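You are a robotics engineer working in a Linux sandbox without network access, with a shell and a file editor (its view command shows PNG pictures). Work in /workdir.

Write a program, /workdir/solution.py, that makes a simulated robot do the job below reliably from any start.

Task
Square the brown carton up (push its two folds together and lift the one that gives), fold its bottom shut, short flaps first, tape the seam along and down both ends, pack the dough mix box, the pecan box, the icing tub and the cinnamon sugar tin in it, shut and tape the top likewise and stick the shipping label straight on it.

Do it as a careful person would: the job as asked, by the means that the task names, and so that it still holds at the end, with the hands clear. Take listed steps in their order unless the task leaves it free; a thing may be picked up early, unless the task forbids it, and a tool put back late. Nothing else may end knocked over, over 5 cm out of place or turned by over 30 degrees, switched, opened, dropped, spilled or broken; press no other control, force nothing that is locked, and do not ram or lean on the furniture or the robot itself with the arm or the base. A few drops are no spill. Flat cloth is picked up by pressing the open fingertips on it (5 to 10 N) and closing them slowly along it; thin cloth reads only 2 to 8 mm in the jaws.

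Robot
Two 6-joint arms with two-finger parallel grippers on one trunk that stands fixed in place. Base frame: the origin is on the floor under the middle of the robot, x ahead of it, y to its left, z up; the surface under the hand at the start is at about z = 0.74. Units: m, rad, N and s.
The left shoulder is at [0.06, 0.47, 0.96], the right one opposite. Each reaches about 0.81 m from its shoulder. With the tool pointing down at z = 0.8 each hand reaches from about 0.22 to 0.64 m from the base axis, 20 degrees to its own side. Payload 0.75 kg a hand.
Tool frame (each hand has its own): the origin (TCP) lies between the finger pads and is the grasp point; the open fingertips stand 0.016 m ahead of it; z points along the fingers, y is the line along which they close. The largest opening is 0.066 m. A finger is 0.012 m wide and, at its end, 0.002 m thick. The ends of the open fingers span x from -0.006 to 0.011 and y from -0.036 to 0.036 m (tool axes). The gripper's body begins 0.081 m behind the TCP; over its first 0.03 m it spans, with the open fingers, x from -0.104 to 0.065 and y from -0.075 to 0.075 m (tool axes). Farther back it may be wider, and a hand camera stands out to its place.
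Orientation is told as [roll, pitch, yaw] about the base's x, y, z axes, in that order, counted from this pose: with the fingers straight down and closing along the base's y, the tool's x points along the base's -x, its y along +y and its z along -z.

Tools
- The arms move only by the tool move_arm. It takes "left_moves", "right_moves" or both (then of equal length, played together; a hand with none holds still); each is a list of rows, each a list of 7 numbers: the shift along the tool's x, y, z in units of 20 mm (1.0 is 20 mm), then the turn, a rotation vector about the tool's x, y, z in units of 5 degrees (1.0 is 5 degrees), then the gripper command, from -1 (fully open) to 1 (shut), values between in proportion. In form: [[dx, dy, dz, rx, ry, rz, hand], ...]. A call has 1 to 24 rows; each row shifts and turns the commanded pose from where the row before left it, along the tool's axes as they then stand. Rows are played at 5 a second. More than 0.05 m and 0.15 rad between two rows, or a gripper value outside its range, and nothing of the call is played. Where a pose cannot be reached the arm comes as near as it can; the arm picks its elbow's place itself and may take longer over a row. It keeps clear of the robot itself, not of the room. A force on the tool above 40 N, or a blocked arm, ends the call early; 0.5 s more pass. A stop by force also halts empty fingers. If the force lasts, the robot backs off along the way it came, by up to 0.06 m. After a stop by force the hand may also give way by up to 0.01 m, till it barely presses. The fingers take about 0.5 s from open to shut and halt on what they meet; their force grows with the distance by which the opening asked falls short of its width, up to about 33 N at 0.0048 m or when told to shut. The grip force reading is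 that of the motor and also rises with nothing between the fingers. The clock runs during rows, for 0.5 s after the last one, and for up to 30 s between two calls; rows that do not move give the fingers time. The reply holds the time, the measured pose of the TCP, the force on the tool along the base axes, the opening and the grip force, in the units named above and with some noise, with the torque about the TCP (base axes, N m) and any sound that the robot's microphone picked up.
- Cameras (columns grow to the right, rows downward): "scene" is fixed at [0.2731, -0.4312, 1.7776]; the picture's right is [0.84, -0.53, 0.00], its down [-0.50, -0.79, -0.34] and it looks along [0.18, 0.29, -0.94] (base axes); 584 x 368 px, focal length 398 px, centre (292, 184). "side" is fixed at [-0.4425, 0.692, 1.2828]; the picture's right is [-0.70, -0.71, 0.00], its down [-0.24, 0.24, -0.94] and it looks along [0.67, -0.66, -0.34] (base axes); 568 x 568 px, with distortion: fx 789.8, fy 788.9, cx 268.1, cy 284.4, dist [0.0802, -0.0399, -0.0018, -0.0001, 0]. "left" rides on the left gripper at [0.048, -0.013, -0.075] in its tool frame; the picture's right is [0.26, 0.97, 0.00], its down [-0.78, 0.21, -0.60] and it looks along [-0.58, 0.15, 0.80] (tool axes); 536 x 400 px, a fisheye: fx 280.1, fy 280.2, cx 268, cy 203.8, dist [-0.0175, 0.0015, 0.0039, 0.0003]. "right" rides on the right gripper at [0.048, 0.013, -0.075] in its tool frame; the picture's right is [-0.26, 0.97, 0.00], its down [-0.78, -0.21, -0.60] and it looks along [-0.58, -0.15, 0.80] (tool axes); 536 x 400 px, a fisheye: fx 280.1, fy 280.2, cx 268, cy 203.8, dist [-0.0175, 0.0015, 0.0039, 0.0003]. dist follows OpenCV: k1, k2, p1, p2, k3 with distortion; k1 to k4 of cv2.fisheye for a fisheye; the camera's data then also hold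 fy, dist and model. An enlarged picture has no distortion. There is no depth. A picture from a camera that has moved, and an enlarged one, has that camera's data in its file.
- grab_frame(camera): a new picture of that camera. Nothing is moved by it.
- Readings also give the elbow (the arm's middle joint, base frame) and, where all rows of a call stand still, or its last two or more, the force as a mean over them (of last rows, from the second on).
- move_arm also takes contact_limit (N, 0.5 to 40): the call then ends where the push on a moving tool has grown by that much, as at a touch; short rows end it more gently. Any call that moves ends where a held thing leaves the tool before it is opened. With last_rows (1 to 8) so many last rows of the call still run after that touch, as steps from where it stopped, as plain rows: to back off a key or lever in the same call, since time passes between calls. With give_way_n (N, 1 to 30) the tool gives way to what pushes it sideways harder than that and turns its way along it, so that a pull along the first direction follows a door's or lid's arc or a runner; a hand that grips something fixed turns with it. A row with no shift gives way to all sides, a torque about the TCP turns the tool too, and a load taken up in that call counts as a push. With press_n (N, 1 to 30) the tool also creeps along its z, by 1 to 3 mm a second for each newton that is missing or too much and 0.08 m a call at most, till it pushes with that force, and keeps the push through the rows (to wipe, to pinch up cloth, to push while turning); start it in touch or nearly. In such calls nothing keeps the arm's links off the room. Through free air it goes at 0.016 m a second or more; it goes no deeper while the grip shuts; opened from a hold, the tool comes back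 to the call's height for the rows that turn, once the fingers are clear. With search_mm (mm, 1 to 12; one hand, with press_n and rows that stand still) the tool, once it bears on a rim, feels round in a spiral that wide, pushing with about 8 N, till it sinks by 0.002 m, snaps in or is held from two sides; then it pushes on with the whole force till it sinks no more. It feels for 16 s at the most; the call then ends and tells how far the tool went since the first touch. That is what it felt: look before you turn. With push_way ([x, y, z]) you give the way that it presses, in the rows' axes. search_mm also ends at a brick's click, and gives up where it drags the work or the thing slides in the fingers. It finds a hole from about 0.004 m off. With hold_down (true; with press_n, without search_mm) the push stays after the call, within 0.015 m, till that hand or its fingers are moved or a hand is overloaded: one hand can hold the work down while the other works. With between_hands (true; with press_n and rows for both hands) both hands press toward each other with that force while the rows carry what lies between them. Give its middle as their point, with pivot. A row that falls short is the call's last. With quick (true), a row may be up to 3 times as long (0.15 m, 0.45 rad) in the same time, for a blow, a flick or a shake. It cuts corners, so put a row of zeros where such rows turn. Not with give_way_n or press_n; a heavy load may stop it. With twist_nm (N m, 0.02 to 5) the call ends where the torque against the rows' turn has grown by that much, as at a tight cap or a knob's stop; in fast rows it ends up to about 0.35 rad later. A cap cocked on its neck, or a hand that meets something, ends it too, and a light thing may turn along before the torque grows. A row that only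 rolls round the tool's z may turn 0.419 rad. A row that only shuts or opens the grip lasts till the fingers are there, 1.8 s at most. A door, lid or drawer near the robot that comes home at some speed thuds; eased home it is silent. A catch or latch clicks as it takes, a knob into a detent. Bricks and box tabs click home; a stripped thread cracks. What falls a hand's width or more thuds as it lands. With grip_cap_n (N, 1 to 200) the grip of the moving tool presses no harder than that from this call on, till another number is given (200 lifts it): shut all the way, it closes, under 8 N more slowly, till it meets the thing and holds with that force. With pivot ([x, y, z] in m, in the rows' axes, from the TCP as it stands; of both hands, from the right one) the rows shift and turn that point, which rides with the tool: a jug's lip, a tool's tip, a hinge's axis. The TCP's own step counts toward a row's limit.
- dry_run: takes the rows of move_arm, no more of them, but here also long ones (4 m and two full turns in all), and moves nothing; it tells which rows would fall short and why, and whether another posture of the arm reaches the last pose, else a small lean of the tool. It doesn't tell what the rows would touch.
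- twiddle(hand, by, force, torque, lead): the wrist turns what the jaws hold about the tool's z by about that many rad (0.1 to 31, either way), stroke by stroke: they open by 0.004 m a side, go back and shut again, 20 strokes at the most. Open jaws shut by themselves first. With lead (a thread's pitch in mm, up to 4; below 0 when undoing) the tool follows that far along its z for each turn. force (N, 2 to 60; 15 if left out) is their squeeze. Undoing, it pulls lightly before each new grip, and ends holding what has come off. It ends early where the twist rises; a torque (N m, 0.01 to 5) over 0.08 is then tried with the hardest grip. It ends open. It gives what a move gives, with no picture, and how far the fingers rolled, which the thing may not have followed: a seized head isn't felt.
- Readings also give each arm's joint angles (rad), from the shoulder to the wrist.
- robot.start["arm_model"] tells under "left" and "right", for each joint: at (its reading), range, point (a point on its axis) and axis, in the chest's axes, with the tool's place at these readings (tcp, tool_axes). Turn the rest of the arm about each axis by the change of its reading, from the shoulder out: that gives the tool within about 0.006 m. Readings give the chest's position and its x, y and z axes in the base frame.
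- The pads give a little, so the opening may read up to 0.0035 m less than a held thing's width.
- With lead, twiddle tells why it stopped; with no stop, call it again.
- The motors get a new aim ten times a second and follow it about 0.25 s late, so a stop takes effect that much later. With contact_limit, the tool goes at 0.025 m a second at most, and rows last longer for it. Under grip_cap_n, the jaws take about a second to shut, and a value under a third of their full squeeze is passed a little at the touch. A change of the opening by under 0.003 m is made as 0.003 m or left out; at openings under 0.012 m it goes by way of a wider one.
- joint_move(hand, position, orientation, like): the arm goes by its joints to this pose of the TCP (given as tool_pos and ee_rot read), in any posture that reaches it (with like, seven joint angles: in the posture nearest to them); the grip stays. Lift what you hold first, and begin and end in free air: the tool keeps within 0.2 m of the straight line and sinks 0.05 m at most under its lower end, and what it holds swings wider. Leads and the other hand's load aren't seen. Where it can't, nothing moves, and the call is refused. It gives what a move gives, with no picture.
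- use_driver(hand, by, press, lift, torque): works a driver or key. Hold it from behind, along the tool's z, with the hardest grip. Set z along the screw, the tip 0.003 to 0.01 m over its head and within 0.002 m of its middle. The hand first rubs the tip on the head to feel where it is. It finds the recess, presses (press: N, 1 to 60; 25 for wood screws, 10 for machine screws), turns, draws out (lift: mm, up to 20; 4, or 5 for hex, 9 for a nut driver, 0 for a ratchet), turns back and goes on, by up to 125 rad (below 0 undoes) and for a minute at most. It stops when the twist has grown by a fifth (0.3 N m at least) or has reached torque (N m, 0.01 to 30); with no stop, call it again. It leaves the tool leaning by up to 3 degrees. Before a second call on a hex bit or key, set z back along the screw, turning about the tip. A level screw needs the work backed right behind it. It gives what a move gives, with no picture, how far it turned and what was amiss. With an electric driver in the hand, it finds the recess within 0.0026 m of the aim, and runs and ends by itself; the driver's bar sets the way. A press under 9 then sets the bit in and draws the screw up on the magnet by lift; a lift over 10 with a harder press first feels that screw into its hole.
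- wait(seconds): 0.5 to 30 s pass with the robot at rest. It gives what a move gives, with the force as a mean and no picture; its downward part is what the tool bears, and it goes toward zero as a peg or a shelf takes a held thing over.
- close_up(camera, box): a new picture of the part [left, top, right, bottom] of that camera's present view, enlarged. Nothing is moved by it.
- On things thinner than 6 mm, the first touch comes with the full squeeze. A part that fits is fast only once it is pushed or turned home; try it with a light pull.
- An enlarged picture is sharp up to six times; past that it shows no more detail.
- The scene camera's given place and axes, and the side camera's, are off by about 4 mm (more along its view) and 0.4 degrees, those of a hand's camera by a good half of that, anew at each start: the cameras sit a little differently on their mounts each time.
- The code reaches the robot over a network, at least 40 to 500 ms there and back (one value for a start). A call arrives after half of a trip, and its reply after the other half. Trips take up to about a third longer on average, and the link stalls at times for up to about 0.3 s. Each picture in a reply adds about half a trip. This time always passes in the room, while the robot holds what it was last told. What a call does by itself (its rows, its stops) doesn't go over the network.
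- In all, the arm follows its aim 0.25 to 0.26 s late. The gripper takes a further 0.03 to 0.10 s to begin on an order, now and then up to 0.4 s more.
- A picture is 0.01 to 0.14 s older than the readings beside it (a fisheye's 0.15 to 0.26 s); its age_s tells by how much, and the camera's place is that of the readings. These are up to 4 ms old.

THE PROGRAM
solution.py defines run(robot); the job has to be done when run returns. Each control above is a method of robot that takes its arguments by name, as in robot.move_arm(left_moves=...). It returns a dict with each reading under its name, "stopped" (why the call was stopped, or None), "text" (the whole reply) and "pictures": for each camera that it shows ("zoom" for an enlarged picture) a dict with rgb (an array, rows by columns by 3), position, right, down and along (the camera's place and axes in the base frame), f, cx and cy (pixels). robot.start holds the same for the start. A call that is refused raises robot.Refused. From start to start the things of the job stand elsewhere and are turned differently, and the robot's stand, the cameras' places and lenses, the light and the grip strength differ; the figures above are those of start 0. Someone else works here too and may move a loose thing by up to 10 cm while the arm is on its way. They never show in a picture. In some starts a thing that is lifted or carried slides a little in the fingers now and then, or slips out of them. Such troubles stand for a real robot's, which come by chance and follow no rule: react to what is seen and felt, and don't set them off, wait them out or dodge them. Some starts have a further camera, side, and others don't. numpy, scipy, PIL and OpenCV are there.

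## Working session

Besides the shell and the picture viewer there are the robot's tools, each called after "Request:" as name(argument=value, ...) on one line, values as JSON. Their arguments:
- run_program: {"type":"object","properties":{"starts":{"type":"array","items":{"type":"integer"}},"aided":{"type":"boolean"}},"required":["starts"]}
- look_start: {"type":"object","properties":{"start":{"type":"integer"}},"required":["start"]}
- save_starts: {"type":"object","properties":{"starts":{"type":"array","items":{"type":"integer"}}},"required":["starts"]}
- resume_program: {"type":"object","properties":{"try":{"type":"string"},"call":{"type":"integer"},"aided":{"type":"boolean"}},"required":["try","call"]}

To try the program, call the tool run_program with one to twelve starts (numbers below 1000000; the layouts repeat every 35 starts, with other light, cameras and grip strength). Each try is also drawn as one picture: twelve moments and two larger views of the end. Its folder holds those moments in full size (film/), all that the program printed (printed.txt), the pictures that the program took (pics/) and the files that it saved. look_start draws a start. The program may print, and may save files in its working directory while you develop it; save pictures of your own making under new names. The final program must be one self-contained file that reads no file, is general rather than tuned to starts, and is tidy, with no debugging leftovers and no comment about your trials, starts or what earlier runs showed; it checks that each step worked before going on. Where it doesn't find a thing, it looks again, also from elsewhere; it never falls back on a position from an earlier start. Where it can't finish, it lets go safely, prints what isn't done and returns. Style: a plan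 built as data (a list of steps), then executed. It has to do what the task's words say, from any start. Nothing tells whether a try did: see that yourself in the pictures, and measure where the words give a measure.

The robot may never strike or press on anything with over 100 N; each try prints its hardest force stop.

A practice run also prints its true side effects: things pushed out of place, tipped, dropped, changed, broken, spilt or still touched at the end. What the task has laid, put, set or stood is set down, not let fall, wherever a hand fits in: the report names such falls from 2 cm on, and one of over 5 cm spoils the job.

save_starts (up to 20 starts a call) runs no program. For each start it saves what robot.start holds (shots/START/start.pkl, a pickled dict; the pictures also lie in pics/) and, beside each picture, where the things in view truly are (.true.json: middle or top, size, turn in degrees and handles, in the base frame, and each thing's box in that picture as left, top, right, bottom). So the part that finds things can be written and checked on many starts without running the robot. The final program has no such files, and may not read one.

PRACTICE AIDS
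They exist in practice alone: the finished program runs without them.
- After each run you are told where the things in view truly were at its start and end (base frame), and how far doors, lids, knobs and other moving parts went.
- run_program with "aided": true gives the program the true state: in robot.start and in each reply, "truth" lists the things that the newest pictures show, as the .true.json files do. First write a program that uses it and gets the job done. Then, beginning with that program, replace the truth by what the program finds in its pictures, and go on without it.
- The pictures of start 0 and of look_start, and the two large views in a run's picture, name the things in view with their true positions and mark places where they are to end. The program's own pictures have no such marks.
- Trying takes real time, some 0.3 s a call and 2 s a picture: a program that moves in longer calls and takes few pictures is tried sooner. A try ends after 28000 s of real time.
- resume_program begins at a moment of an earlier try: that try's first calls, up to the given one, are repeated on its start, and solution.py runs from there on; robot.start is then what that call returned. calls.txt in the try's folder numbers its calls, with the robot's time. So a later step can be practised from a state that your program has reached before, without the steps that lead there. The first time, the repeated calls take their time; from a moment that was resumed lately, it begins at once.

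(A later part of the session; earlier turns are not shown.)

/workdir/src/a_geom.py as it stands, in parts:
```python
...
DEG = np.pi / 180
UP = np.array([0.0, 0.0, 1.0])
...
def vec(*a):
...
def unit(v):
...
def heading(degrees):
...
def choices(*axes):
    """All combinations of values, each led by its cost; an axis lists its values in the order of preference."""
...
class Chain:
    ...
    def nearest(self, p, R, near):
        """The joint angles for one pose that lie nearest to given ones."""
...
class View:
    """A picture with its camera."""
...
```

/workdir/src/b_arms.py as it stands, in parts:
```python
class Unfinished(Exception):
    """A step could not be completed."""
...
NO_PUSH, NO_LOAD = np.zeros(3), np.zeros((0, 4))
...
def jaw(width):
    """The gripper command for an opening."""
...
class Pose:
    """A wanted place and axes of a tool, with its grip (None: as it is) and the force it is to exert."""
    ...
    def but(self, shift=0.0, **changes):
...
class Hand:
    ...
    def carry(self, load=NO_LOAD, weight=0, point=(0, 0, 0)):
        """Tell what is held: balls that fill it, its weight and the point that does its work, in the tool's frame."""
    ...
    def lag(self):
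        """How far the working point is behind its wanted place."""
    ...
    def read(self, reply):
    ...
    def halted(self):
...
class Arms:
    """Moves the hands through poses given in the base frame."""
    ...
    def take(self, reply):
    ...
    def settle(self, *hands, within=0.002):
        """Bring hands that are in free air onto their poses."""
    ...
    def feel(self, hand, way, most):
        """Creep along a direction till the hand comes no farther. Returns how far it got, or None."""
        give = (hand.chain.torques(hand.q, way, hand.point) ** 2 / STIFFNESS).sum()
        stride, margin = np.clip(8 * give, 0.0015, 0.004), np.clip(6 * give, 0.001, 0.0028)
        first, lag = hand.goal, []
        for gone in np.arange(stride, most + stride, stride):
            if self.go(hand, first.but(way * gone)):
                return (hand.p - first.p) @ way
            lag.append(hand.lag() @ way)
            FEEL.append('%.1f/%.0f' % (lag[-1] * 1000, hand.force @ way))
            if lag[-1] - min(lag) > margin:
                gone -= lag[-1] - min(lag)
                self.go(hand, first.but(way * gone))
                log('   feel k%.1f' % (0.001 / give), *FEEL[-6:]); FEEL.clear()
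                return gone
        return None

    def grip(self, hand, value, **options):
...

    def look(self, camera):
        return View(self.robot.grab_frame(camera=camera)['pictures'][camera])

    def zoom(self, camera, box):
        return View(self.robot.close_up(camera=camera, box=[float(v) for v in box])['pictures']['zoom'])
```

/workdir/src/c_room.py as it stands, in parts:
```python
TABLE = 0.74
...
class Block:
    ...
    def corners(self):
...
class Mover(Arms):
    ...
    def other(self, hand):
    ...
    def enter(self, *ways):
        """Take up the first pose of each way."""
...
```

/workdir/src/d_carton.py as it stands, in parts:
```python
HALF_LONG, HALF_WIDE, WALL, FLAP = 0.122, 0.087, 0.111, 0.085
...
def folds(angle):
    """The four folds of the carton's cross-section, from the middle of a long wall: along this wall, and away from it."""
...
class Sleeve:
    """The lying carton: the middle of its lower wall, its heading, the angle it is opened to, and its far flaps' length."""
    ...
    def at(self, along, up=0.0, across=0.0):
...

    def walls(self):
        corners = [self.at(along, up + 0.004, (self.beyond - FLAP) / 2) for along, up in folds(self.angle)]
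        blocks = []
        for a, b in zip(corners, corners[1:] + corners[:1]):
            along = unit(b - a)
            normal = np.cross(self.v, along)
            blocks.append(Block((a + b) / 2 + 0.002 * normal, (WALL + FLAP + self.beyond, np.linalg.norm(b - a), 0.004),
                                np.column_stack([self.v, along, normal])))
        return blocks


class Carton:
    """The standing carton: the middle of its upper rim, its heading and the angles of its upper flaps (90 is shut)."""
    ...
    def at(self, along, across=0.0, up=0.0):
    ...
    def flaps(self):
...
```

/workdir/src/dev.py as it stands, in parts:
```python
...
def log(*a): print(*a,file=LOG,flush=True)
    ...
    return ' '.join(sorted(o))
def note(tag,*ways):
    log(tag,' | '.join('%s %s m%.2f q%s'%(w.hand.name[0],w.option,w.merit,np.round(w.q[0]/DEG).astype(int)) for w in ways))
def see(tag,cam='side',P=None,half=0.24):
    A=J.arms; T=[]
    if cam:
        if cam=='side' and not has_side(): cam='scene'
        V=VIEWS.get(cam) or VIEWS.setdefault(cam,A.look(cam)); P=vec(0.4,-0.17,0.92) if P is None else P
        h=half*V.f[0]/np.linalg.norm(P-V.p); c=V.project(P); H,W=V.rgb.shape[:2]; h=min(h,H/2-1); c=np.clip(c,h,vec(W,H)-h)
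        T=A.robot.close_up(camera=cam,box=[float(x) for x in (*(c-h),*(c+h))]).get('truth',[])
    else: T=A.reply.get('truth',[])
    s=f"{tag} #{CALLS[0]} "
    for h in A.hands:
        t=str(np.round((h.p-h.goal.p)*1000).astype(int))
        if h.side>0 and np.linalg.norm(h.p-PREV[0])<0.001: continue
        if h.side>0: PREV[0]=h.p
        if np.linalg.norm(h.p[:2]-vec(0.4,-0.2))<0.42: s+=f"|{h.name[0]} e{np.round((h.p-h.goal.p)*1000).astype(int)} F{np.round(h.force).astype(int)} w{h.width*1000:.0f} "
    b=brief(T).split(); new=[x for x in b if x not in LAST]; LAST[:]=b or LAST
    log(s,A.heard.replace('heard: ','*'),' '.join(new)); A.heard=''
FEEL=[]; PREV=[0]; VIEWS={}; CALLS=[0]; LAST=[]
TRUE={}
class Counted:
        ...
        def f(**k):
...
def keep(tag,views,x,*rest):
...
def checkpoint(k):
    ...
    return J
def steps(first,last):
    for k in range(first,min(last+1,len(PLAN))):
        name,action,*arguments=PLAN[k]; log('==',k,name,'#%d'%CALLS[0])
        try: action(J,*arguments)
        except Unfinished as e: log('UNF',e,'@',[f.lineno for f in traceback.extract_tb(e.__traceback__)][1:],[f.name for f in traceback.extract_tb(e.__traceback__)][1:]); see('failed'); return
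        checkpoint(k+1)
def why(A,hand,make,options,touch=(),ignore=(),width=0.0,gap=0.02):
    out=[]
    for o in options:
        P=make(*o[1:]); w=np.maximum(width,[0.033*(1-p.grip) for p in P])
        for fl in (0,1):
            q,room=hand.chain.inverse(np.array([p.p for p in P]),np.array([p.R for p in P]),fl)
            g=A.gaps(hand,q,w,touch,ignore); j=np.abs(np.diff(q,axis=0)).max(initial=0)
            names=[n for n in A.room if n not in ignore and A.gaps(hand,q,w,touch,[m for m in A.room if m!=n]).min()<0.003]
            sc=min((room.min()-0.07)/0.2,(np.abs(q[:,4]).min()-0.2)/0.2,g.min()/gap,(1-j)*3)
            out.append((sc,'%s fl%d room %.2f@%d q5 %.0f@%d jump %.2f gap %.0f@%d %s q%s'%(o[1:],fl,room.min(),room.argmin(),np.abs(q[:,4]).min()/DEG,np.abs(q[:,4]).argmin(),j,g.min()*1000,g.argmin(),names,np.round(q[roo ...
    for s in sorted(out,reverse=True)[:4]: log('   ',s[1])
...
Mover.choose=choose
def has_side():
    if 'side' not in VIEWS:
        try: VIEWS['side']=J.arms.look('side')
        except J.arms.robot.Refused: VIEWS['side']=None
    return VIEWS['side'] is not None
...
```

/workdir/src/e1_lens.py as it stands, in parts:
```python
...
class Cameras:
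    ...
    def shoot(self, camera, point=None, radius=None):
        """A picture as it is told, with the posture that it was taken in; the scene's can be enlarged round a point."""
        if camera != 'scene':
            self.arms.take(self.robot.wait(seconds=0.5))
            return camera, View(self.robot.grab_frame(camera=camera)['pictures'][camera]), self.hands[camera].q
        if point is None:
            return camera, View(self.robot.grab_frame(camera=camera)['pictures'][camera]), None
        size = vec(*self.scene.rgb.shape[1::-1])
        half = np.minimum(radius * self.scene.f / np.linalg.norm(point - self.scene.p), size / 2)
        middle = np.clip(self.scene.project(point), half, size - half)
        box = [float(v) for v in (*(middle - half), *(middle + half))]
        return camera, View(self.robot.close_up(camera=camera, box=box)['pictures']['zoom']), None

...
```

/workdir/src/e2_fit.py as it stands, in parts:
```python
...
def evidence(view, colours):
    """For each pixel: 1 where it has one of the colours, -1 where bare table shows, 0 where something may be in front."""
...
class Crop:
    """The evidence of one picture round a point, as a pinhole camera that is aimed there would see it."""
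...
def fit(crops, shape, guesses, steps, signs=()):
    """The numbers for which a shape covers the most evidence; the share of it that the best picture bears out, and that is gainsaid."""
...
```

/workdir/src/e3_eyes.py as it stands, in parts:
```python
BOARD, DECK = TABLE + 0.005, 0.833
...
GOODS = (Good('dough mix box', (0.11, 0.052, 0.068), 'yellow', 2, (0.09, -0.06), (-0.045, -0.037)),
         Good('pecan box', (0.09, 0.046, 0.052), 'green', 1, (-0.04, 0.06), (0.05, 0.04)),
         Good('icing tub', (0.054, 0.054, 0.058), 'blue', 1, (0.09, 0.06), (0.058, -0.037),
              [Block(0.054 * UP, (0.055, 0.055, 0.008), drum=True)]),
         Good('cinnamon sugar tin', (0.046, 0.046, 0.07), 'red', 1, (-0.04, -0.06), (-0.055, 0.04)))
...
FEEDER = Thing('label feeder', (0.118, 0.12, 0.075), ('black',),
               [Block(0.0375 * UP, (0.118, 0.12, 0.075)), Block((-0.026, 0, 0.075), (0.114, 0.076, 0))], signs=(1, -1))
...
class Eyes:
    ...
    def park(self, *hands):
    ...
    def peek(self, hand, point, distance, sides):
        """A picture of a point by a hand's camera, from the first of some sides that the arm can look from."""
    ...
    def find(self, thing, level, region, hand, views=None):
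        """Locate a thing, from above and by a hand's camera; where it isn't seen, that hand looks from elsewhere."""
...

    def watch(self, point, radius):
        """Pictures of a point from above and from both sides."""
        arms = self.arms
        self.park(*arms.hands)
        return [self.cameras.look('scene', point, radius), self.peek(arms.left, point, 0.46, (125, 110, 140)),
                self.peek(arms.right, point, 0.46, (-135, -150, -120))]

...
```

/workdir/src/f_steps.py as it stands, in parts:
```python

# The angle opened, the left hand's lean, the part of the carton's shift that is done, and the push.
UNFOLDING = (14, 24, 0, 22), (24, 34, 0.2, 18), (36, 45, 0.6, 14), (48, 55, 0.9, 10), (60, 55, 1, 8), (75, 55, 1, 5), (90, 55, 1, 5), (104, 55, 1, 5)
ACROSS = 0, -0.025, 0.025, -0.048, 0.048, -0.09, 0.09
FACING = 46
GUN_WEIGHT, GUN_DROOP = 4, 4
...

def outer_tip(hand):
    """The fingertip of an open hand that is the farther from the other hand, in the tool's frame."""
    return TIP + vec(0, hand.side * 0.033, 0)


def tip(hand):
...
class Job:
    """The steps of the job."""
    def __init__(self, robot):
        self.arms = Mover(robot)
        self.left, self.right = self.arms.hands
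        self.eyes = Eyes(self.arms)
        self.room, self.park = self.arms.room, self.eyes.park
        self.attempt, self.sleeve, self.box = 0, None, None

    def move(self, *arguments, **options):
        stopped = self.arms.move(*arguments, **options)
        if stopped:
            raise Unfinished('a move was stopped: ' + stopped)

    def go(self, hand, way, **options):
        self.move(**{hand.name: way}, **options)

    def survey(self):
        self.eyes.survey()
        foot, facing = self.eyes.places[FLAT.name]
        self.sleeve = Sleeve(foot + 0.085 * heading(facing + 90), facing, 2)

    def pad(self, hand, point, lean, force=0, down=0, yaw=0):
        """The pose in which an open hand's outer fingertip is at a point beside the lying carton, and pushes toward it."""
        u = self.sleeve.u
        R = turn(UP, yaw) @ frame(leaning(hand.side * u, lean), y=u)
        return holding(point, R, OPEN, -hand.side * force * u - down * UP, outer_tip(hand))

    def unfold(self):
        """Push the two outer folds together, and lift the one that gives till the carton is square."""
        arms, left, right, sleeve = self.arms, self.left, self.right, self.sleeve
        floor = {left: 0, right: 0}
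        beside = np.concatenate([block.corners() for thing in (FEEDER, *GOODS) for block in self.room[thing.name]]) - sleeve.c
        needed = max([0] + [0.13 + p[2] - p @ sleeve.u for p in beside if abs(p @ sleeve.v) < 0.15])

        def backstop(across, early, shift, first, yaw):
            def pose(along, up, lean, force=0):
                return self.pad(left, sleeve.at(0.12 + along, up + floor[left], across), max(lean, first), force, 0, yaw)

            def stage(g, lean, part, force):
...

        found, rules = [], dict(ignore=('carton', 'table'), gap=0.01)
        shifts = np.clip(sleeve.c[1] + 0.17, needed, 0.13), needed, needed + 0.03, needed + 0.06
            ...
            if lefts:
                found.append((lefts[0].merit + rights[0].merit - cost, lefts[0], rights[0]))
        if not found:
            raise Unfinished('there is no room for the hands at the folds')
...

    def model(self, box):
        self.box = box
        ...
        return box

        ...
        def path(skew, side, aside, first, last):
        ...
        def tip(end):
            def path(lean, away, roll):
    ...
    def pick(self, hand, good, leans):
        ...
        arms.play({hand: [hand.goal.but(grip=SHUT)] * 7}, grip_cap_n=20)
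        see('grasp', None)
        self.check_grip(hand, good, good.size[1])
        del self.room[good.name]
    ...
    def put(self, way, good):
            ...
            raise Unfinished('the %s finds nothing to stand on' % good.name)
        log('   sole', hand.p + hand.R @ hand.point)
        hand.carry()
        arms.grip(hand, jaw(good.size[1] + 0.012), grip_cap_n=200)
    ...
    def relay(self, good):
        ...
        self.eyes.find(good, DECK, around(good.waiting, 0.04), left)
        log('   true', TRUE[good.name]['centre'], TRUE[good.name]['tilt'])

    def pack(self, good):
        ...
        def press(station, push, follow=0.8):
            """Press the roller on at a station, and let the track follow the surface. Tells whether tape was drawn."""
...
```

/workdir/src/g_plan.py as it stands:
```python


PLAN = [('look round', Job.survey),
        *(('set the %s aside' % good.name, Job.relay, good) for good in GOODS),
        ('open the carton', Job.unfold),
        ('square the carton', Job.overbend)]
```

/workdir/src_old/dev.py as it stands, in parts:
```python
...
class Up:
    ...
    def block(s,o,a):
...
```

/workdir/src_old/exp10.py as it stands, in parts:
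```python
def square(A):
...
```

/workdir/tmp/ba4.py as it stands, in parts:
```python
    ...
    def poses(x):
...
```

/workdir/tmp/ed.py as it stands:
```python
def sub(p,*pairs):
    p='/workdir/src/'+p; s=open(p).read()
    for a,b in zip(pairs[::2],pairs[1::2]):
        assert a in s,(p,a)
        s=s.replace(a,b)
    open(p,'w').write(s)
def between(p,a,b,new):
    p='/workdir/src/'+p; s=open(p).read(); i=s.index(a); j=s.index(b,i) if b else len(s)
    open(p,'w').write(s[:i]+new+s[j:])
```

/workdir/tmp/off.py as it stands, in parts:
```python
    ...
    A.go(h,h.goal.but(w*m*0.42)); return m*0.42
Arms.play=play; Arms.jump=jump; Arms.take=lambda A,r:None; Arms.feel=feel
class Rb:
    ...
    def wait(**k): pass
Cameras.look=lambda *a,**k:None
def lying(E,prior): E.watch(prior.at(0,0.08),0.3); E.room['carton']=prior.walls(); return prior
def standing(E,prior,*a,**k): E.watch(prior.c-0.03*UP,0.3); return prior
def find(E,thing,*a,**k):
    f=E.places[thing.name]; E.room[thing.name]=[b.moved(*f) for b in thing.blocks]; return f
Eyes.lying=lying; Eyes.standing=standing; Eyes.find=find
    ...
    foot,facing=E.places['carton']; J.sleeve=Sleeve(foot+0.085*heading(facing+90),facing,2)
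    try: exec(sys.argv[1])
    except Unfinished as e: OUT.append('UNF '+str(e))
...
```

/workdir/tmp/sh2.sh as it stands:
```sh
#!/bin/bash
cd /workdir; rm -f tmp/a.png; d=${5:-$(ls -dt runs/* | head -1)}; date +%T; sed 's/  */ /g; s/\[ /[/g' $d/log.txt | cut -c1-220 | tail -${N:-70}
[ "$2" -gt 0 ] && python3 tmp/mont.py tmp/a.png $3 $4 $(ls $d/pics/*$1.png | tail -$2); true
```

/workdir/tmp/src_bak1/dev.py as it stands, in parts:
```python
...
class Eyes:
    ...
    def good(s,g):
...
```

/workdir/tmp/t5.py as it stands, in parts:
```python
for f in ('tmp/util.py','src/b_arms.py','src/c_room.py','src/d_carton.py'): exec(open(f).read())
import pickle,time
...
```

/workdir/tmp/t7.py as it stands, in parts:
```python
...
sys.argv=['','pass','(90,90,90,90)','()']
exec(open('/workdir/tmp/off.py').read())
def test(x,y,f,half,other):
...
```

```bash
cd /workdir && cat > tmp/e.py <<'E'
exec(open('/workdir/tmp/ed.py').read())
between('f_steps.py','# The angle opened','FACING =','''# The angle opened, the left hand's lean, the part of the carton's shift that is done, the push and the right hand's press.
UNFOLDING = np.array([(14, 24, 0, 22, -1), (24, 34, 0.2, 17, -1), (36, 45, 0.6, 13, -1), (48, 55, 0.9, 10, -1),
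                      (60, 55, 1, 8, 2), (75, 55, 1, 5, 6), (90, 55, 1, 5, 13), (104, 55, 1, 5, 20)])
ACROSS = 0, -0.025, 0.025, -0.048, 0.048, -0.09, 0.09
''')
between('f_steps.py','    def unfold(','    def model(','''    def on_fold(self, across, angle, shift=0, lean=20, force=0, down=0):
        """The right hand's pose at the fold that rises: its tip in the crease, or under it if the carton gaped already."""
        under = 0.018 * (self.sleeve.angle > GAPING)
        along, up = folds(angle)[2] + under * vec(min(0.36, 1 / np.tan(angle * DEG)), -1)
        return self.pad(self.right, self.sleeve.at(along - shift, up + 0.004 + self.floor[self.right], across), lean, force, down)

    def backstop(self, across, early, shift, first, yaw):
        """The left hand's way: down beside the left fold, and along with it while it leans away from the rising wall."""
        def pose(angle, out=0, up=0, force=0, moved=0):
            lean = max(first, unfolding(angle)[0] * (angle > GAPING))
            inward, rise = 0.066 * heading(lean)[:2] * (np.cos(yaw * DEG), 1)
            held_off = max(0, inward - (rise - 0.002) / np.tan(angle * DEG) + 0.004 / np.sin(angle * DEG)) * (angle > GAPING)
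            point = self.sleeve.at(0.12 + held_off + out - moved, up + self.floor[self.left], across)
            return self.pad(self.left, point, lean, force, 0, yaw)

        now = max(2, self.sleeve.angle)
        return ([pose(now, 0.012, 0.09), pose(now, 0.012, 0.01), pose(now, 0.008), pose(now, force=4),
                 pose(now, 0, -0.001, 4, early), pose(now, 0, -0.001, unfolding(now)[2], early)]
                + [pose(g, 0, 0.0025 * (g > 14), force, shifted(early, shift, g)) for g, _, _, force, _ in UNFOLDING if g > now])

    def lifter(self, across, early, shift, first):
        """The right hand's way: down beside the right fold, and up along its arc."""
        def pose(out=0, up=0, force=0, moved=0):
            return self.on_fold(across, now, out + moved, first if now <= GAPING else 20, force).but(up * UP)

        now = self.sleeve.angle if self.sleeve.angle > GAPING else (1, 1.7, 0.4)[self.attempt % 3]
        return ([pose(0.012, 0.08), pose(0.012, 0.004), pose(0.009), pose(force=4), pose(force=4, moved=early),
                 pose(force=unfolding(now)[2], moved=early)]
                + [self.on_fold(across, g, shifted(early, shift, g), first if g < 20 else 20, force, down)
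                   for g, _, _, force, down in UNFOLDING if g > now])

    def plan_unfolding(self):
        """The best ways for both hands, with the carton shifted clear of the feeder as it opens."""
        arms, sleeve, found, rules = self.arms, self.sleeve, [], dict(ignore=('carton', 'table'), gap=0.01)
        beside = np.concatenate([block.corners() for block in self.room[FEEDER.name]]) - sleeve.c
        needed = max([0, sleeve.c[1] + 0.08] + [0.13 + p[2] - p @ sleeve.u for p in beside if abs(p @ sleeve.v) < 0.15])
        for cost, *shared in choices(ACROSS, (0, 0.015, 0.03), needed + vec(0, 0.03, 0.06, 0.09)):
            rights = arms.ways(self.right, self.lifter, [(c, *shared, lean) for c, lean in choices((20, 12))], **rules)
            options = [(c, *shared, *own) for c, *own in choices((24, 16, 34, 8, 45, 55), (0, 15, 30, 45))]
            lefts = rights and arms.ways(self.left, self.backstop, options, **rules)
            if lefts:
                found.append((lefts[0].merit + rights[0].merit - cost - 0.5 * (abs(shared[0]) > 0.05), lefts[0], rights[0]))
                if found[-1][0] > 3.7:
                    break
        if not found:
            raise Unfinished('there is no room for the hands at the folds')
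        return max(found, key=lambda entry: entry[0])[1:]

    def unfold(self):
        """Push the two outer folds together, and lift the one that gives till the carton is past square."""
        arms, left, right = self.arms, self.left, self.right
        self.sleeve, self.floor = self.eyes.lying(self.sleeve), {left: 0, right: 0}
        for _ in range(3):
            ways = self.plan_unfolding()
            note('unfold', *ways)
            arms.enter(*ways)
            planned, self.sleeve = self.sleeve, self.eyes.lying(self.sleeve, still=True)
            if self.sleeve.near(planned):
                self.sleeve = planned
                break
        flat = self.sleeve.angle <= GAPING
        self.move(*(way.poses[1] for way in ways), step=0.015)
        arms.settle(left, right)
        for hand in arms.hands[:1 + flat]:
            if arms.feel(hand, -UP, 0.024) is None or tip(hand)[2] > TABLE + 0.008:
                raise Unfinished('the table is not felt beside the carton')
            self.floor[hand] = tip(hand)[2] - TABLE
        log('floor', self.floor[left], self.floor[right])
        paths = self.backstop(*ways[0].option), self.lifter(*ways[1].option)
        self.move(*(path[2] for path in paths), step=0.005)
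        arms.settle(right, within=0.001)
        self.move(*(path[3:6] for path in paths), step=0.003)
        span = np.linalg.norm(tip(left) - tip(right))
        for k in range(6, len(paths[0])):
            self.move(*(path[k] for path in paths), step=0.004 if k < 9 else 0.006, spin=1.5)
            see('k%d %.4f' % (k, np.linalg.norm(tip(left) - tip(right)) - span), None)
            if flat and k == 7 and np.linalg.norm(tip(left) - tip(right)) > span - 0.004:
                self.move(*([path[6], path[5], path[4]] for path in paths), step=0.005)
                raise Unfinished('the fold does not give')
        self.across = ways[0].option[0]
        off = (tip(right) - self.on_fold(self.across, UNFOLDING[-1, 0]).p - right.R @ outer_tip(right)) @ self.sleeve.u
        self.sleeve = Sleeve(self.sleeve.at(off), self.sleeve.facing, self.sleeve.angle)
        self.room['carton'] = Sleeve(self.sleeve.c, self.sleeve.facing, 104).walls()

    def overbend(self):
        """Bend the opened carton further and hold it there, so that it springs back to square."""
        left, right, u = self.left, self.right, self.sleeve.u

        def pose(angle, down=0, force=0):
            return self.on_fold(self.across, angle, force=force, down=down)

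        self.go(right, pose(UNFOLDING[-1, 0], 28, 2), step=0.004)
        self.go(left, left.goal.but(0.04 * u + 0.1 * UP, push=NO_PUSH), step=0.012)
        self.park(left)
        self.go(right, [pose(angle, down, 2) for angle, down in ((112, 20), (120, 14), (128, 10), (135, 10))], step=0.005)
        self.arms.wait(10 + 5 * min(self.attempt, 2))
        see('held', None)
        self.go(right, [pose(angle, 4) for angle in (125, 112, 100)] + [pose(90)], step=0.008)
        self.go(right, [pose(90).but(0.025 * UP - 0.01 * u), pose(90).but(0.07 * UP - 0.02 * u)], step=0.008)
        self.sleeve = self.eyes.lying(self.sleeve)
        if not 84 < self.sleeve.angle < 100:
            raise Unfinished('the carton is not square')

''')
sub('f_steps.py','def outer_tip(hand):','''def unfolding(angle):
    return [np.interp(angle, UNFOLDING[:, 0], column) for column in UNFOLDING.T[1:]]


def shifted(early, shift, angle):
    """How far the carton is shifted to the right at an angle: some of it while flat, and the last of it late."""
    late = min(0.03, max(0, shift - early))
    return early + unfolding(angle)[1] * max(0, shift - early - late) + np.interp(angle, (48, 88), (0, late))


def outer_tip(hand):''','FACING = 46','GAPING, FACING = 9, 46',
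'''        self.attempt, self.sleeve, self.box = 0, None, None
''','''        self.attempt, self.sleeve, self.box = 0, None, None

    def carry_out(self, steps):
        """Do the steps of one stage; after a mishap, draw back and begin the stage anew. Returns the last mishap, if all fails."""
        for self.attempt in range(ATTEMPTS):
            try:
                if self.attempt:
                    self.withdraw()
                for action, *arguments in steps:
                    action(self, *arguments)
                return None
            except (Unfinished, self.arms.robot.Refused) as error:
                mishap = error
                failed(error)
        return mishap

    def withdraw(self):
        """Stop pushing, let go of the carton, and draw the empty hands back and up."""
        arms = self.arms
        for hand in arms.hands:
            if hand.width < 0.012:
                hand.carry()
        arms.move(*(Pose(hand.p, hand.R, hand.goal.grip) for hand in arms.hands))
        for hand in arms.hands:
            if hand.weight or hand.p[2] > 1.08:
                continue
            inside = self.box and np.all(np.abs((hand.p - self.box.c) @ self.box.R) < (HALF_WIDE, HALF_LONG, 0.04))
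            if hand.width < 0.012 or inside:
                arms.grip(hand, jaw(0.02))
            ends = [hand.goal.but(0.09 * unit(UP - back * hand.R[:, 2])) for back in (1, 3, 0)]
            arms.go(hand, max(ends, key=lambda end: min(0.1, hand.chain.nearest(end.p, end.R, hand.q)[1])), step=0.01)
''','ACROSS = 0,','ATTEMPTS = 4\nACROSS = 0,')
sub('b_arms.py','''    def look(self, camera):
        return View(self.robot.grab_frame(camera=camera)['pictures'][camera])

    def zoom(self, camera, box):
        return View(self.robot.close_up(camera=camera, box=[float(v) for v in box])['pictures']['zoom'])
''','''    def wait(self, seconds):
        self.take(self.robot.wait(seconds=seconds))
''')
sub('e1_lens.py','self.arms.take(self.robot.wait(seconds=0.5))','self.arms.wait(0.5)')
sub('d_carton.py','''    def walls(self):
        corners''','''    def near(self, other):
        return abs(self.facing - other.facing) < 4 and np.all(np.abs((self.c - other.c) @ np.array([self.u, self.v]).T) < (0.007, 0.012))

    def walls(self):
        corners''')
between('e3_eyes.py','    def watch(',None,'''    def watch(self, point, radius, free):
        """Pictures of a point from above and by both hands; those that are free look from their own sides."""
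        self.park(*free)
        views = [self.cameras.look('scene', point, radius)]
        for hand in self.arms.hands:
            if hand in free:
                views.append(self.peek(hand, point, 0.46, hand.side * vec(130, 115, 145)))
            else:
                views.append(self.cameras.look(hand.name))
        return [Crop(view, evidence(view, ('card', 'orange')), point, 1.1 * radius) for view in views], views

    def lying(self, prior, still=False):
        """The lying carton, seen anew, with the hands where they are or from further off."""
        crops, views = self.watch(prior.at(-0.04, 0.05), 0.33, () if still else self.arms.hands)
        guesses = [(*prior.at(along)[:2], prior.facing, angle) for along in (0, -0.06, 0.06) for angle in (90, 45, 5)]
        x, seen, gainsaid = fit(crops, lambda x, y, *rest: [wall.corners() for wall in Sleeve((x, y), *rest, prior.beyond).walls()],
                                guesses, (0.02, 0.02, 8, 10))
        keep('lying', views, x, seen, gainsaid)
        if seen < 0.4 or gainsaid > 0.12:
            raise Unfinished('the lying carton is not to be seen')
        sleeve = Sleeve(x[:2], *x[2:], prior.beyond)
        self.room['carton'] = sleeve.walls()
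        return sleeve

    def standing(self, prior, free):
        """The standing carton, seen anew."""
        crops, views = self.watch(prior.c - 0.03 * UP, 0.28, free)

        def carton(x, y, facing, *angles):
            return Carton((x, y, prior.c[2]), facing, np.clip(angles, -90, 95))

        def shape(shear, *numbers):
            box = carton(*numbers)
            skew = np.eye(3) + np.tan(shear * DEG) * np.outer(box.v, box.u)
            return [(block.corners() - box.c) @ skew + box.c for block in box.walls() + box.flaps()]

        angles = list(prior.angles.values())
        guesses = [(0, *prior.c[:2], prior.facing + turned, *angles) for turned in (0, -20, 20)] + [(0, *prior.c[:2], prior.facing, 30, 30, 30, 30)]
        x, seen, gainsaid = fit(crops, shape, guesses, (4, 0.02, 0.02, 8, 16, 16, 16, 16))
        keep('standing', views, x, seen, gainsaid)
        if seen < 0.4 or gainsaid > 0.12:
            raise Unfinished('the standing carton is not to be seen')
        return carton(*x[1:])
''')
sub('dev.py',"A.look(cam)","look(cam)","J.arms.look('side')","look('side')","def has_side","def look(c): return View(J.arms.robot.grab_frame(camera=c)['pictures'][c])\ndef has_side")
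between('dev.py','def steps(','def why(','''def failed(e):
    tb=traceback.extract_tb(e.__traceback__)[1:]
    log('UNF #%d'%CALLS[0],str(e)[:90],'@',' '.join('%s:%d'%(f.name,f.lineno) for f in tb)); see('failed')
def steps(first,last):
    for k in range(first,min(last+1,len(PLAN))):
        name,*actions=PLAN[k]; log('==',k,name,'#%d'%CALLS[0])
        if J.carry_out(actions): log('GAVE UP',name); return
        checkpoint(k+1)
def resync(robot,calls):
    J.arms.take(robot.start); CALLS[0]=calls
    for h in J.arms.hands: h.halted()
''')
open('/workdir/src/g_plan.py','w').write('''

PLAN = [('look round', (Job.survey,)),
        *(('set the %s aside' % good.name, (Job.relay, good)) for good in GOODS),
        ('square the carton', (Job.unfold,), (Job.overbend,))]
''')
sub('f_steps.py',"        log('   true', TRUE[good.name]['centre'], TRUE[good.name]['tilt'])\n","","        log('   sole', hand.p + hand.R @ hand.point)\n","","        see('grasp', None)\n","")
sub('b_arms.py',"            FEEL.append('%.1f/%.0f' % (lag[-1] * 1000, hand.force @ way))\n","","                log('   feel k%.1f' % (0.001 / give), *FEEL[-6:]); FEEL.clear()\n","")
s=open('/workdir/tmp/off.py').read()
s=s.replace("def lying(E,prior): E.watch(prior.at(0,0.08),0.3);","def watch(E,point,radius,free):\n    E.park(*free)\n    for h in free: E.peek(h,point,0.46,h.side*vec(130,115,145))\nEyes.watch=watch; Job.check_grip=lambda *a:None\ndef lying(E,prior,still=False): E.watch(prior.at(-0.04,0.05),0.3,() if still else E.arms.hands);")
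s=s.replace("def standing(E,prior,*a,**k): E.watch(prior.c-0.03*UP,0.3)","def standing(E,prior,free): E.watch(prior.c-0.03*UP,0.3,free)")
s=s.replace("def find(E,thing,*a,**k):\n","def find(E,thing,level=None,*a,**k):\n    if level==DECK: E.places[thing.name]=(thing.waiting,0)\n")
s=s.replace("    try: exec(sys.argv[1])","    if not os.environ.get('GOODS'):\n        for g in GOODS: E.find(g,DECK)\n    try: exec(sys.argv[1])")
s=s.replace("Arms.take=lambda A,r:None;","Arms.take=lambda A,r:None; Arms.wait=lambda *a:None;")
open('/workdir/tmp/off.py','w').write(s)
E
python3 tmp/e.py && tmp/b.sh 0 0 && W=200 python3 tmp/off.py 'J.unfold()' 2>&1 | sed 's/unfold //'; PRE='resync(robot,226); J.attempt=1; J.withdraw()' tmp/b.sh 5 5 095_start24
```

```text
0 (-0.048,0,0.02,55,15)1.1,(-0.048,0,0.02,20)2.0 |198 unfold 2s
1 (-0.048,0,0.04,24,0)2.0,(-0.048,0,0.04,20)2.0 |199 unfold 1s
2 (-0.048,0,0.02,34,15)1.5,(-0.048,0,0.02,20)2.0 |198 unfold 3s
3 (-0.048,0,0.097,24,0)2.0,(-0.048,0,0.097,20)2.0 |199 unfold 2s
4 (0,0,0.068,24,0)2.0,(0,0,0.068,20)2.0 |199 unfold 0s
5 (-0.048,0,0.09,34,30)1.5,(-0.048,0,0.09,20)2.0 |194 unfold 3s
6 (0,0,0.105,24,0)2.0,(0,0,0.105,20)2.0 |199 unfold 0s
7 (-0.048,0,0.06,45,30)1.2,(-0.048,0,0.06,20)2.0 |194 unfold 3s
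8 (-0.048,0,0.06,45,30)1.1,(-0.048,0,0.06,20)2.0 |194 unfold 2s
9 (-0.048,0,0.0,34,0)1.9,(-0.048,0,0.0,20)2.0 |199 unfold 2s
10 UNF there is no room for the hands at the folds |9000  2s
11 (-0.048,0,0.08,24,0)2.0,(-0.048,0,0.08,20)2.0 |199 unfold 3s
12 (-0.048,0,0.03,45,30)0.9,(-0.048,0,0.03,20)2.0 |194 unfold 3s
13 (-0.09,0,0.0,55,45)1.5,(-0.09,0,0.0,20)2.0 |187 unfold 1s
14 (-0.025,0,0.0,45,30)1.3,(-0.025,0,0.0,12)1.4 |194 unfold 2s
15 (-0.048,0,0.08,34,0)1.7,(-0.048,0,0.08,20)2.0 |199 unfold 3s
16 (0,0,0.006,24,0)2.0,(0,0,0.006,20)2.0 |199 unfold 0s
17 (-0.048,0,0.08,24,0)2.0,(-0.048,0,0.08,20)2.0 |199 unfold 4s
18 (-0.09,0,0.0,55,15)1.2,(-0.09,0,0.0,20)2.0 |198 unfold 3s
19 (-0.048,0,0.0,45,15)1.6,(-0.048,0,0.0,20)2.0 |198 unfold 3s
20 (-0.09,0,0.037,24,0)1.8,(-0.09,0,0.037,12)1.9 |199 unfold 1s
21 (0.025,0,0.02,24,0)1.9,(0.025,0,0.02,20)2.0 |199 unfold 1s
22 (0,0,0.0,55,30)1.2,(0,0,0.0,20)2.0 |194 unfold 3s
23 (-0.025,0,0.09,34,45)1.0,(-0.025,0,0.09,20)1.8 |187 unfold 3s
24 (0,0,0.161,24,0)2.0,(0,0,0.161,20)2.0 |199 unfold 0s
25 (-0.048,0,0.098,24,15)1.9,(-0.048,0,0.098,20)2.0 |198 unfold 3s
26 (-0.048,0,0.06,24,15)1.9,(-0.048,0,0.06,20)2.0 |198 unfold 2s
27 (-0.025,0,0.105,24,15)1.9,(-0.025,0,0.105,20)2.0 |198 unfold 1s
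28 (-0.048,0,0.09,34,15)1.6,(-0.048,0,0.09,20)2.0 |198 unfold 3s
29 (-0.09,0,0.03,34,15)1.8,(-0.09,0,0.03,20)2.0 |198 unfold 3s
30 (-0.025,0,0.0,45,0)1.2,(-0.025,0,0.0,20)2.0 |199 unfold 2s
31 UNF there is no room for the hands at the folds |9000  1s
32 (0,0,0.0,34,0)1.8,(0,0,0.0,20)1.9 |199 unfold 0s
33 (-0.048,0,0.09,24,0)2.0,(-0.048,0,0.09,20)2.0 |199 unfold 4s
34 (-0.048,0,0.0,55,0)1.2,(-0.048,0,0.0,20)2.0 |199 unfold 3s
resume runs/095_start24 call 197
```

```bash
cd /workdir && cat > tmp/t9.py <<'E'
J.floor={J.left:0,J.right:0}; A=J.arms; s=J.sleeve
print('sleeve',s.c,s.facing,'edge',E.edge,'gun',[np.round((b.centre-s.c)@np.array([s.u,s.v]).T,3) for b in J.room['tape gun']],'feeder',np.round((J.room['label feeder'][0].centre-s.c)@np.array([s.u,s.v]).T,3),E.places['label feeder'][1],E.places['tape gun'][1])
log=print
for ac in (-0.048,-0.09,0.048):
    print(ac)
    why(A,J.right,J.lifter,[(0,ac,0,0,l) for l in (20,12)],ignore=('carton','table'),gap=0.01)
    why(A,J.left,J.backstop,[(c,ac,0,0,*own) for c,*own in choices((24, 16, 34, 8, 45, 55), (0, 15, 30, 45))],ignore=('carton','table'),gap=0.01)
E
S='[10,31]' python3 tmp/off.py 'exec(open("t9.py").read())' | awk '/^   /{n++; if(n%4!=1) next} {print}' | cut -c1-200
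```

```text
sleeve [ 0.4504 -0.1998  0.74  ] -35.6 edge 0.22000000000000006 gun [array([-0.355,  0.267]), array([-0.477,  0.234]), array([-0.298,  0.35 ])] feeder [ 0.262 -0.039] -1.0 27.6
-0.048
    (-0.048, 0, 0, 12) fl0 room 0.36@1 q5 11@2 jump 0.52 gap 17@2 [] q[ 13   5 157  42  12   8]
    (-0.048, 0, 0, 55, 45) fl0 room 0.10@4 q5 31@4 jump 0.21 gap -15@13 ['label feeder'] q[44 64 56 70 31  0]
-0.09
    (-0.09, 0, 0, 12) fl1 room 0.01@2 q5 7@2 jump 0.69 gap -5@1 ['stand'] q[  26    4  162 -124   -7 -174]
    (-0.09, 0, 0, 55, 45) fl0 room 0.24@4 q5 29@4 jump 0.28 gap -5@13 ['label feeder'] q[ 45  56  73  87  29 -19]
0.048
    (0.048, 0, 0, 20) fl0 room 0.57@1 q5 21@3 jump 0.46 gap 83@1 [] q[-10  12 145  54  22 -24]
    (0.048, 0, 0, 55, 45) fl1 room -0.75@4 q5 45@4 jump 0.12 gap -45@13 ['leaflet', 'label feeder'] q[  43   85   11 -135  -45 -149]
<__main__.Sleeve object at 0x7f838eb24d70>  |9000  1s
sleeve [ 0.495 -0.218  0.74 ] 22.0 edge 0.3168415604403526 gun [array([-0.365, -0.097]), array([-0.39, -0.22]), array([-0.413, -0.008])] feeder [0.183 0.195] 4.0 22.2
-0.048
    (-0.048, 0, 0, 12) fl0 room 0.41@2 q5 63@3 jump 0.17 gap -4@1 ['tape gun'] q[ -6  47  75  12  64 -34]
    (-0.048, 0, 0, 55, 30) fl1 room 0.16@4 q5 22@11 jump 0.33 gap 76@13 [] q[ 66  61  62 103 -23   3]
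-0.09
    (-0.09, 0, 0, 12) fl1 room 0.10@0 q5 58@3 jump 0.17 gap -16@2 ['tape gun'] q[  -9   32   85 -169  -69  145]
    (-0.09, 0, 0, 55, 30) fl1 room 0.16@4 q5 26@11 jump 0.29 gap 47@13 [] q[ 70  61  62 103 -27   5]
0.048
    (0.048, 0, 0, 12) fl1 room -0.04@7 q5 85@3 jump 0.36 gap -28@2 ['leaflet'] q[  -2   72   11 -161 -104  159]
    (0.048, 0, 0, 55, 30) fl1 room 0.11@4 q5 14@12 jump 0.42 gap 22@4 [] q[ 56  64  56 113 -16 -13]
<__main__.Sleeve object at 0x7f838eac3610>  |9000  1s
```

Request:
resume_program(try="095_start24", call=226, aided=true)

```text
start 24: the program ran to its end; ended at 420 s after 122 calls; force stops 2, the hardest at 40 N; side effects: kit mix is still touched; kit pecans is still touched; kit icing is still touched; kit sugar is still touched; picture: runs/097_start24/film.png
truly, at the start (base frame, m): brown carton middle [0.382, -0.01, 0.742], turned -92.0 degrees; dough mix box middle [0.395, 0.377, 0.779], turned -72.0 degrees; brown carton inside top [0.332, -0.008, 0.828], turned -92.0 degrees; pecan box middle [0.33, 0.262, 0.771], turned -72.0 degrees; icing tub middle [0.302, 0.378, 0.774], turned -75.0 degrees; cinnamon sugar tin middle [0.424, 0.265, 0.78], turned -75.0 degrees; shipping label middle [0.524, 0.175, 0.815], turned -99.0 degrees; brown carton left wall middle [0.383, 0.026, 0.749], turned to 2.0 degrees (shut 90.0, open 0.0); brown carton left bottom flap middle [0.288, 0.029, 0.749], turned to 0.0 degrees (shut 90.0, open 0.0); brown carton front bottom flap middle [0.283, -0.006, 0.742], turned to 0.0 degrees (shut 90.0, open 0.0); packing board middle [0.361, 0.323, 0.742], turned -75.0 degrees; brown carton back wall middle [0.375, -0.179, 0.752], turned to 178.0 degrees (shut 90.0, open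 0.0); brown carton back bottom flap middle [0.277, -0.176, 0.752], turned to 0.0 degrees (shut 90.0, open 0.0); brown carton left top flap middle [0.478, 0.022, 0.749], turned to 0.0 degrees (shut 90.0, open 0.0); brown carton front top flap middle [0.481, -0.013, 0.742], turned to 0.0 degrees (shut 90.0, open 0.0); brown carton back top flap middle [0.474, -0.183, 0.752], turned to 0.0 degrees (shut 90.0, open 0.0)
truly, at the end (base frame, m): brown carton middle [0.372, -0.168, 0.742], turned -92.0 degrees; dough mix box middle [0.086, -0.058, 0.867], turned -150.0 degrees; brown carton inside top [0.323, -0.166, 0.828], turned -92.0 degrees; pecan box middle [-0.043, 0.062, 0.859], turned 180.0 degrees; cinnamon sugar tin middle [-0.045, -0.057, 0.868], turned -76.0 degrees; shipping label middle [0.524, 0.175, 0.815], turned -99.0 degrees; brown carton back bottom flap middle [0.274, -0.153, 0.915], turned to 0.0 degrees (shut 90.0, open 0.0); brown carton left bottom flap middle [0.283, -0.037, 0.828], turned to 0.2 degrees (shut 90.0, open 0.0); brown carton back wall middle [0.373, -0.157, 0.915], turned to 86.4 degrees (shut 90.0, open 0.0); brown carton right bottom flap middle [0.273, -0.28, 0.828], turned to 0.3 degrees (shut 90.0, open 0.0); brown carton left wall middle [0.377, -0.041, 0.828], turned to 93.6 degrees (shut 90.0, open 0.0); brown carton right wall middle [0.368, -0.284, 0.829], turned to 93.6 degrees (shut 90.0, open 0.0); brown carton right top flap middle [0.463, -0.288, 0.828], turned to 0.2 degrees (shut 90.0, open 0.0); brown carton back top flap middle [0.472, -0.161, 0.915], turned to 0.2 degrees (shut 90.0, open 0.0); brown carton left top flap middle [0.472, -0.045, 0.828], turned to 0.0 degrees (shut 90.0, open 0.0); brown carton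 front bottom flap middle [0.274, -0.164, 0.742], turned to 0.1 degrees (shut 90.0, open 0.0)
truly, parts that move: brown carton left wall turns from 90 (shut) to 0 (open) degrees: 2 at the start, 2 to 135 on the way, 93.6 at the end; brown carton left bottom flap turns from 90 (shut) to 0 (open) degrees: 0 at the start, 0 to 0.2 on the way, 0.2 at the end; brown carton front bottom flap turns from 90 (shut) to 0 (open) degrees: 0 at the start, 0 to 0.3 on the way, 0.1 at the end; brown carton back wall turns from 90 (shut) to 0 (open) degrees: 178 at the start, 45 to 178 on the way, 86.4 at the end; brown carton back bottom flap turns from 90 (shut) to 0 (open) degrees: 0 at the start, 0 to 0.1 on the way, 0 at the end; brown carton left top flap turns from 90 (shut) to 0 (open) degrees: 0 at the start, 0 to 0.1 on the way, 0 at the end; brown carton front top flap turns from 90 (shut) to 0 (open) degrees: 0 at the start, 0 to 0.3 on the way, 0.3 at the end; brown carton back top flap turns from 90 (shut) to 0 (open) degrees: 0 at the start, 0 to 0.2 on the way, 0.2 at the end
```

```bash
cd /workdir && N=42 tmp/sh2.sh '' 0 0 0 | cut -c1-170
```

```text
18:59:11
== 5 square the carton #229
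 lying [0.389 -0.018 -2.56 0.3 ] [0.96 0.02] | true BOX384,-17,742/y-94/t0
unfold l (0, 0, np.float64(0.1523341957559739), 24, 0) m1.98 q[42 29 92 23 47 25] | r (0, 0, np.float64(0.1523341957559739), 20) m1.98 q[18 11 122 31 45 4]
 lying [0.388 -0.018 -2.08 0.6 ] [0.91 0.01] | true BOX384,-17,742/y-94/t0
floor 0.0029972807983273952 0.0016103798934996583
k6 -0.0031 #272 |l e[-4 -1 -1] F[-1 24 -1] w66 |r e[-6 0 -3] F[-2 -22 -5] w66 BOX383,-18,742/y-94/t0 lw15
k7 -0.0091 #273 |l e[-4 4 -3] F[4 15 9] w66 |r e[-10 5 0] F[2 -11 -3] w66 BOX381,-38,742/y-94/t0 lw26
UNF #274 a move was stopped: stopped in row 4 (left hand): the force on the tool passed its limit a @ unfold:1182 move:1092
failed #276 |l e[0 0 0] F[-1 1 1] w65 |r e[0 0 0] F[0 -3 4] w66 BOX383,-47,743/y-94/t1
 lying [0.39 -0.038 -2.56 0.9 ] [0.97 0.01] | true BOX385,-35,742/y-94/t0 lw3
unfold l (0, 0, np.float64(0.1317341957559739), 24, 0) m1.98 q[44 31 88 22 48 28] | r (0, 0, np.float64(0.1317341957559739), 20) m1.98 q[14 10 123 31 47 0]
 lying [0.389 -0.035 -2.56 1.6 ] [0.9 0.01] | true BOX385,-35,742/y-94/t0 lw3
floor 0.003015509907528968 0.0009528564416972918
k6 -0.0023 #321 |l e[-2 1 0] F[2 22 1] w66 |r e[-6 1 -3] F[-3 -22 -5] w66 BOX384,-37,742/y-94/t0 lw14
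k7 -0.0096 #322 |l e[-6 2 -2] F[-1 18 4] w66 |r e[-4 4 0] F[-4 -15 -1] w66 BOX381,-56,742/y-93/t0 lw26
k8 -0.0216 #323 |l e[1 3 -2] F[-4 18 8] w66 |r e[-3 7 4] F[0 -9 0] w66 BOX383,-95,742/y-94/t0 lw39
k9 -0.0374 #324 |l e[-1 2 -2] F[-5 18 7] w66 |r e[-3 7 3] F[-2 -6 -2] w66 BOX380,-127,742/y-94/t0 lw50
k10 -0.0395 #325 |l e[0 1 1] F[-8 18 10] w66 |r e[-1 -3 -2] F[0 -9 -8] w66 BOX380,-137,746/y-94/t2 lw52
k11 -0.0541 #326 |l e[4 0 7] F[6 2 1] w66 |r e[-1 -8 -2] F[-4 -8 -3] w66 BOX383,-148,745/y-94/t2 lw66
k12 -0.0775 #327 |l e[8 3 10] F[4 6 1] w65 |r e[1 -8 -2] F[-7 -11 6] w66 BOX384,-160,742/y-95/t0 lw84
k13 -0.1151 #328 |l e[-5 -4 -1] F[9 -6 -7] w66 |r e[-7 3 -5] F[-7 -6 4] w66 BOX371,-180,742/y-93/t0 lw109
held #335 |r e[1 0 1] F[-4 -6 7] w66 BOX374,-167,742/y-92/t0 lw135
 lying [0.38 -0.171 -2.8 96.2 ] [0.97 0.02] | true BOX372,-168,742/y-92/t0 lw94
```

```bash
cd /workdir && cat > tmp/e.py <<'E'
exec(open('/workdir/tmp/ed.py').read())
between('f_steps.py','def shifted(','def outer_tip','''def shifted(shifts, angle):
    """How far the carton is shifted to the right at an angle: while it is flat, while it is low, and while it is high."""
    return shifts[0] + unfolding(angle)[1] * shifts[1] + np.interp(angle, (55, 95), (0, shifts[2]))


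''')
sub('f_steps.py','def backstop(self, across, early, shift, first, yaw)','def backstop(self, across, shifts, first, yaw)',
'pose(now, 0, -0.001, 4, early), pose(now, 0, -0.001, unfolding(now)[2], early)]','pose(now, 0, -0.001, 4, shifts[0]), pose(now, 0, -0.001, unfolding(now)[2], shifts[0])]',
'[pose(g, 0, 0.0025 * (g > 14), force, shifted(early, shift, g)) for g, _, _, force, _ in UNFOLDING if g > now])',
'[pose(g, 0, np.interp(g, (14, 24, 48, 60), (0, 0.0035, 0.0035, 0.006)), force, shifted(shifts, g))\n                   for g, _, _, force, _ in UNFOLDING if g > now])',
'def lifter(self, across, early, shift, first)','def lifter(self, across, shifts, first)','moved=early','moved=shifts[0]','shifted(early, shift, g)','shifted(shifts, g)',
'''        for cost, *shared in choices(ACROSS, (0, 0.015, 0.03), needed + vec(0, 0.03, 0.06, 0.09)):
            rights = arms.ways(self.right, self.lifter, [(c, *shared, lean) for c, lean in choices((20, 12))], **rules)
''','''        for cost, across, early, middle, more in sorted(choices(ACROSS, (0, 0.015, 0.03), (0, 0.03, 0.06, 0.09), (0, 0.04))):
            shared = across, (early, middle, max(0, needed - early - middle) + more)
            cost += 4 * (early + middle) + 0.5 * (abs(across) > 0.05)
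            if found and max(entry[0] for entry in found) > 3.9 - cost:
                continue
            rights = arms.ways(self.right, self.lifter, [(c, *shared, lean) for c, lean in choices((20, 12, 5))], **rules)
''','''merit - cost - 0.5 * (abs(shared[0]) > 0.05), lefts[0], rights[0]))
                if found[-1][0] > 3.7:
                    break
''','''merit - cost, lefts[0], rights[0]))
''')
sub('dev.py',"log(tag,' | '.join('%s %s m%.2f q%s'%(w.hand.name[0],w.option,w.merit,np.round(w.q[0]/DEG).astype(int)) for w in ways))","log(tag,' | '.join('%s %s m%.2f'%(w.hand.name[0],short(w.option),w.merit) for w in ways))","def note(","def short(o): return '('+','.join(short(x) if isinstance(x,tuple) else '%g'%round(float(x),3) for x in o)+')'\ndef note(")
s=open('/workdir/tmp/off.py').read()
i=s.index("def note("); j=s.index("APART=")
s=s[:i]+"def note(tag,*ways): OUT.append(tag+' '+','.join('%s%.1f'%(short(w.option),w.merit) for w in ways))\n"+s[j:]
open('/workdir/tmp/off.py','w').write(s)
E
python3 tmp/e.py && tmp/b.sh 0 0 && W=200 python3 tmp/off.py 'J.unfold()' 2>&1 | sed 's/unfold //; s/),(.*),/) /; s/|.*unfold//' | paste - - 
```

```text
0 (-0.048,(0,0,0.02),55,15)1.1,(-0.048,(0,0,0.02),20)2.0  4s	1 (-0.048,(0,0,0.04),24,0)2.0,(-0.048,(0,0,0.04),20)2.0  1s
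2 (-0.048,(0,0,0.02),34,15)1.5,(-0.048,(0,0,0.02),20)2.0  2s	3 (-0.048,(0,0,0.007),24,15)1.7,(-0.048,(0,0,0.007),20)2.0  1s
4 (0,(0,0,0.068),24,15)1.9,(0,(0,0,0.068),20)2.0  0s	5 (-0.048,(0,0.03,0.04),45,30)1.6,(-0.048,(0,0.03,0.04),20)2.0  3s
6 (0,(0,0.06,0.04),24,0)2.0,(0,(0,0.06,0.04),20)2.0  1s	7 (-0.048,(0,0,0.04),55,30)1.4,(-0.048,(0,0,0.04),20)2.0  3s
8 (-0.048,(0,0,0.04),45,30)1.3,(-0.048,(0,0,0.04),20)2.0  3s	9 (-0.048,(0,0,0),34,0)1.9,(-0.048,(0,0,0),20)2.0  1s
10 (-0.09,(0,0,0.026),45,45)0.8,(-0.09,(0,0,0.026),5)0.0  4s	11 (-0.025,(0,0.06,0.04),24,0)2.0,(-0.025,(0,0.06,0.04),20)2.0  2s
12 (-0.048,(0,0.06,0.04),34,30)1.4,(-0.048,(0,0.06,0.04),20)2.0  4s	13 (-0.09,(0,0,0),55,45)1.5,(-0.09,(0,0,0),20)2.0  2s
14 (-0.025,(0,0,0),45,30)1.3,(-0.025,(0,0,0),5)1.9  3s	15 (-0.048,(0,0.03,0.04),34,0)1.7,(-0.048,(0,0.03,0.04),20)2.0  3s
16 (0,(0,0,0.006),24,0)2.0,(0,(0,0,0.006),20)2.0  0s	17 (-0.048,(0,0,0.02),24,15)1.8,(-0.048,(0,0,0.02),20)2.0  1s
18 (-0.048,(0,0,0),55,15)0.7,(-0.048,(0,0,0),20)2.0  4s	19 (-0.048,(0,0,0),45,15)1.6,(-0.048,(0,0,0),20)2.0  2s
20 (-0.09,(0,0,0.037),24,0)1.8,(-0.09,(0,0,0.037),12)1.9  1s	21 (0.025,(0,0,0.02),24,0)1.9,(0.025,(0,0,0.02),20)2.0  1s
22 (0,(0,0,0),55,30)1.2,(0,(0,0,0),20)2.0  3s	23 (-0.048,(0,0.03,0.04),45,30)1.4,(-0.048,(0,0.03,0.04),5)1.6  5s
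24 (-0.048,(0,0,0.071),24,0)2.0,(-0.048,(0,0,0.071),20)2.0  1s	25 (-0.048,(0,0.06,0.04),24,15)1.9,(-0.048,(0,0.06,0.04),20)2.0  3s
26 (-0.048,(0,0,0.04),24,15)1.9,(-0.048,(0,0,0.04),20)2.0  1s	27 (-0.048,(0,0,0.045),24,15)1.9,(-0.048,(0,0,0.045),20)2.0  1s
28 (-0.048,(0,0.03,0.04),34,15)1.8,(-0.048,(0,0.03,0.04),20)2.0  2s	29 (-0.048,(0,0,0),45,15)1.2,(-0.048,(0,0,0),20)2.0  3s
30 (-0.025,(0,0,0),45,0)1.2,(-0.025,(0,0,0),20)2.0  3s	31 (0,(0,0,0.06),45,0)0.9,(0,(0,0,0.06),5)1.9  2s
32 (0,(0,0,0),34,0)1.8,(0,(0,0,0),20)1.9  0s	33 (-0.048,(0,0,0.03),24,0)1.8,(-0.048,(0,0,0.03),20)2.0  1s
34 (-0.048,(0,0,0),55,0)1.2,(-0.048,(0,0,0),20)2.0  3s	
```

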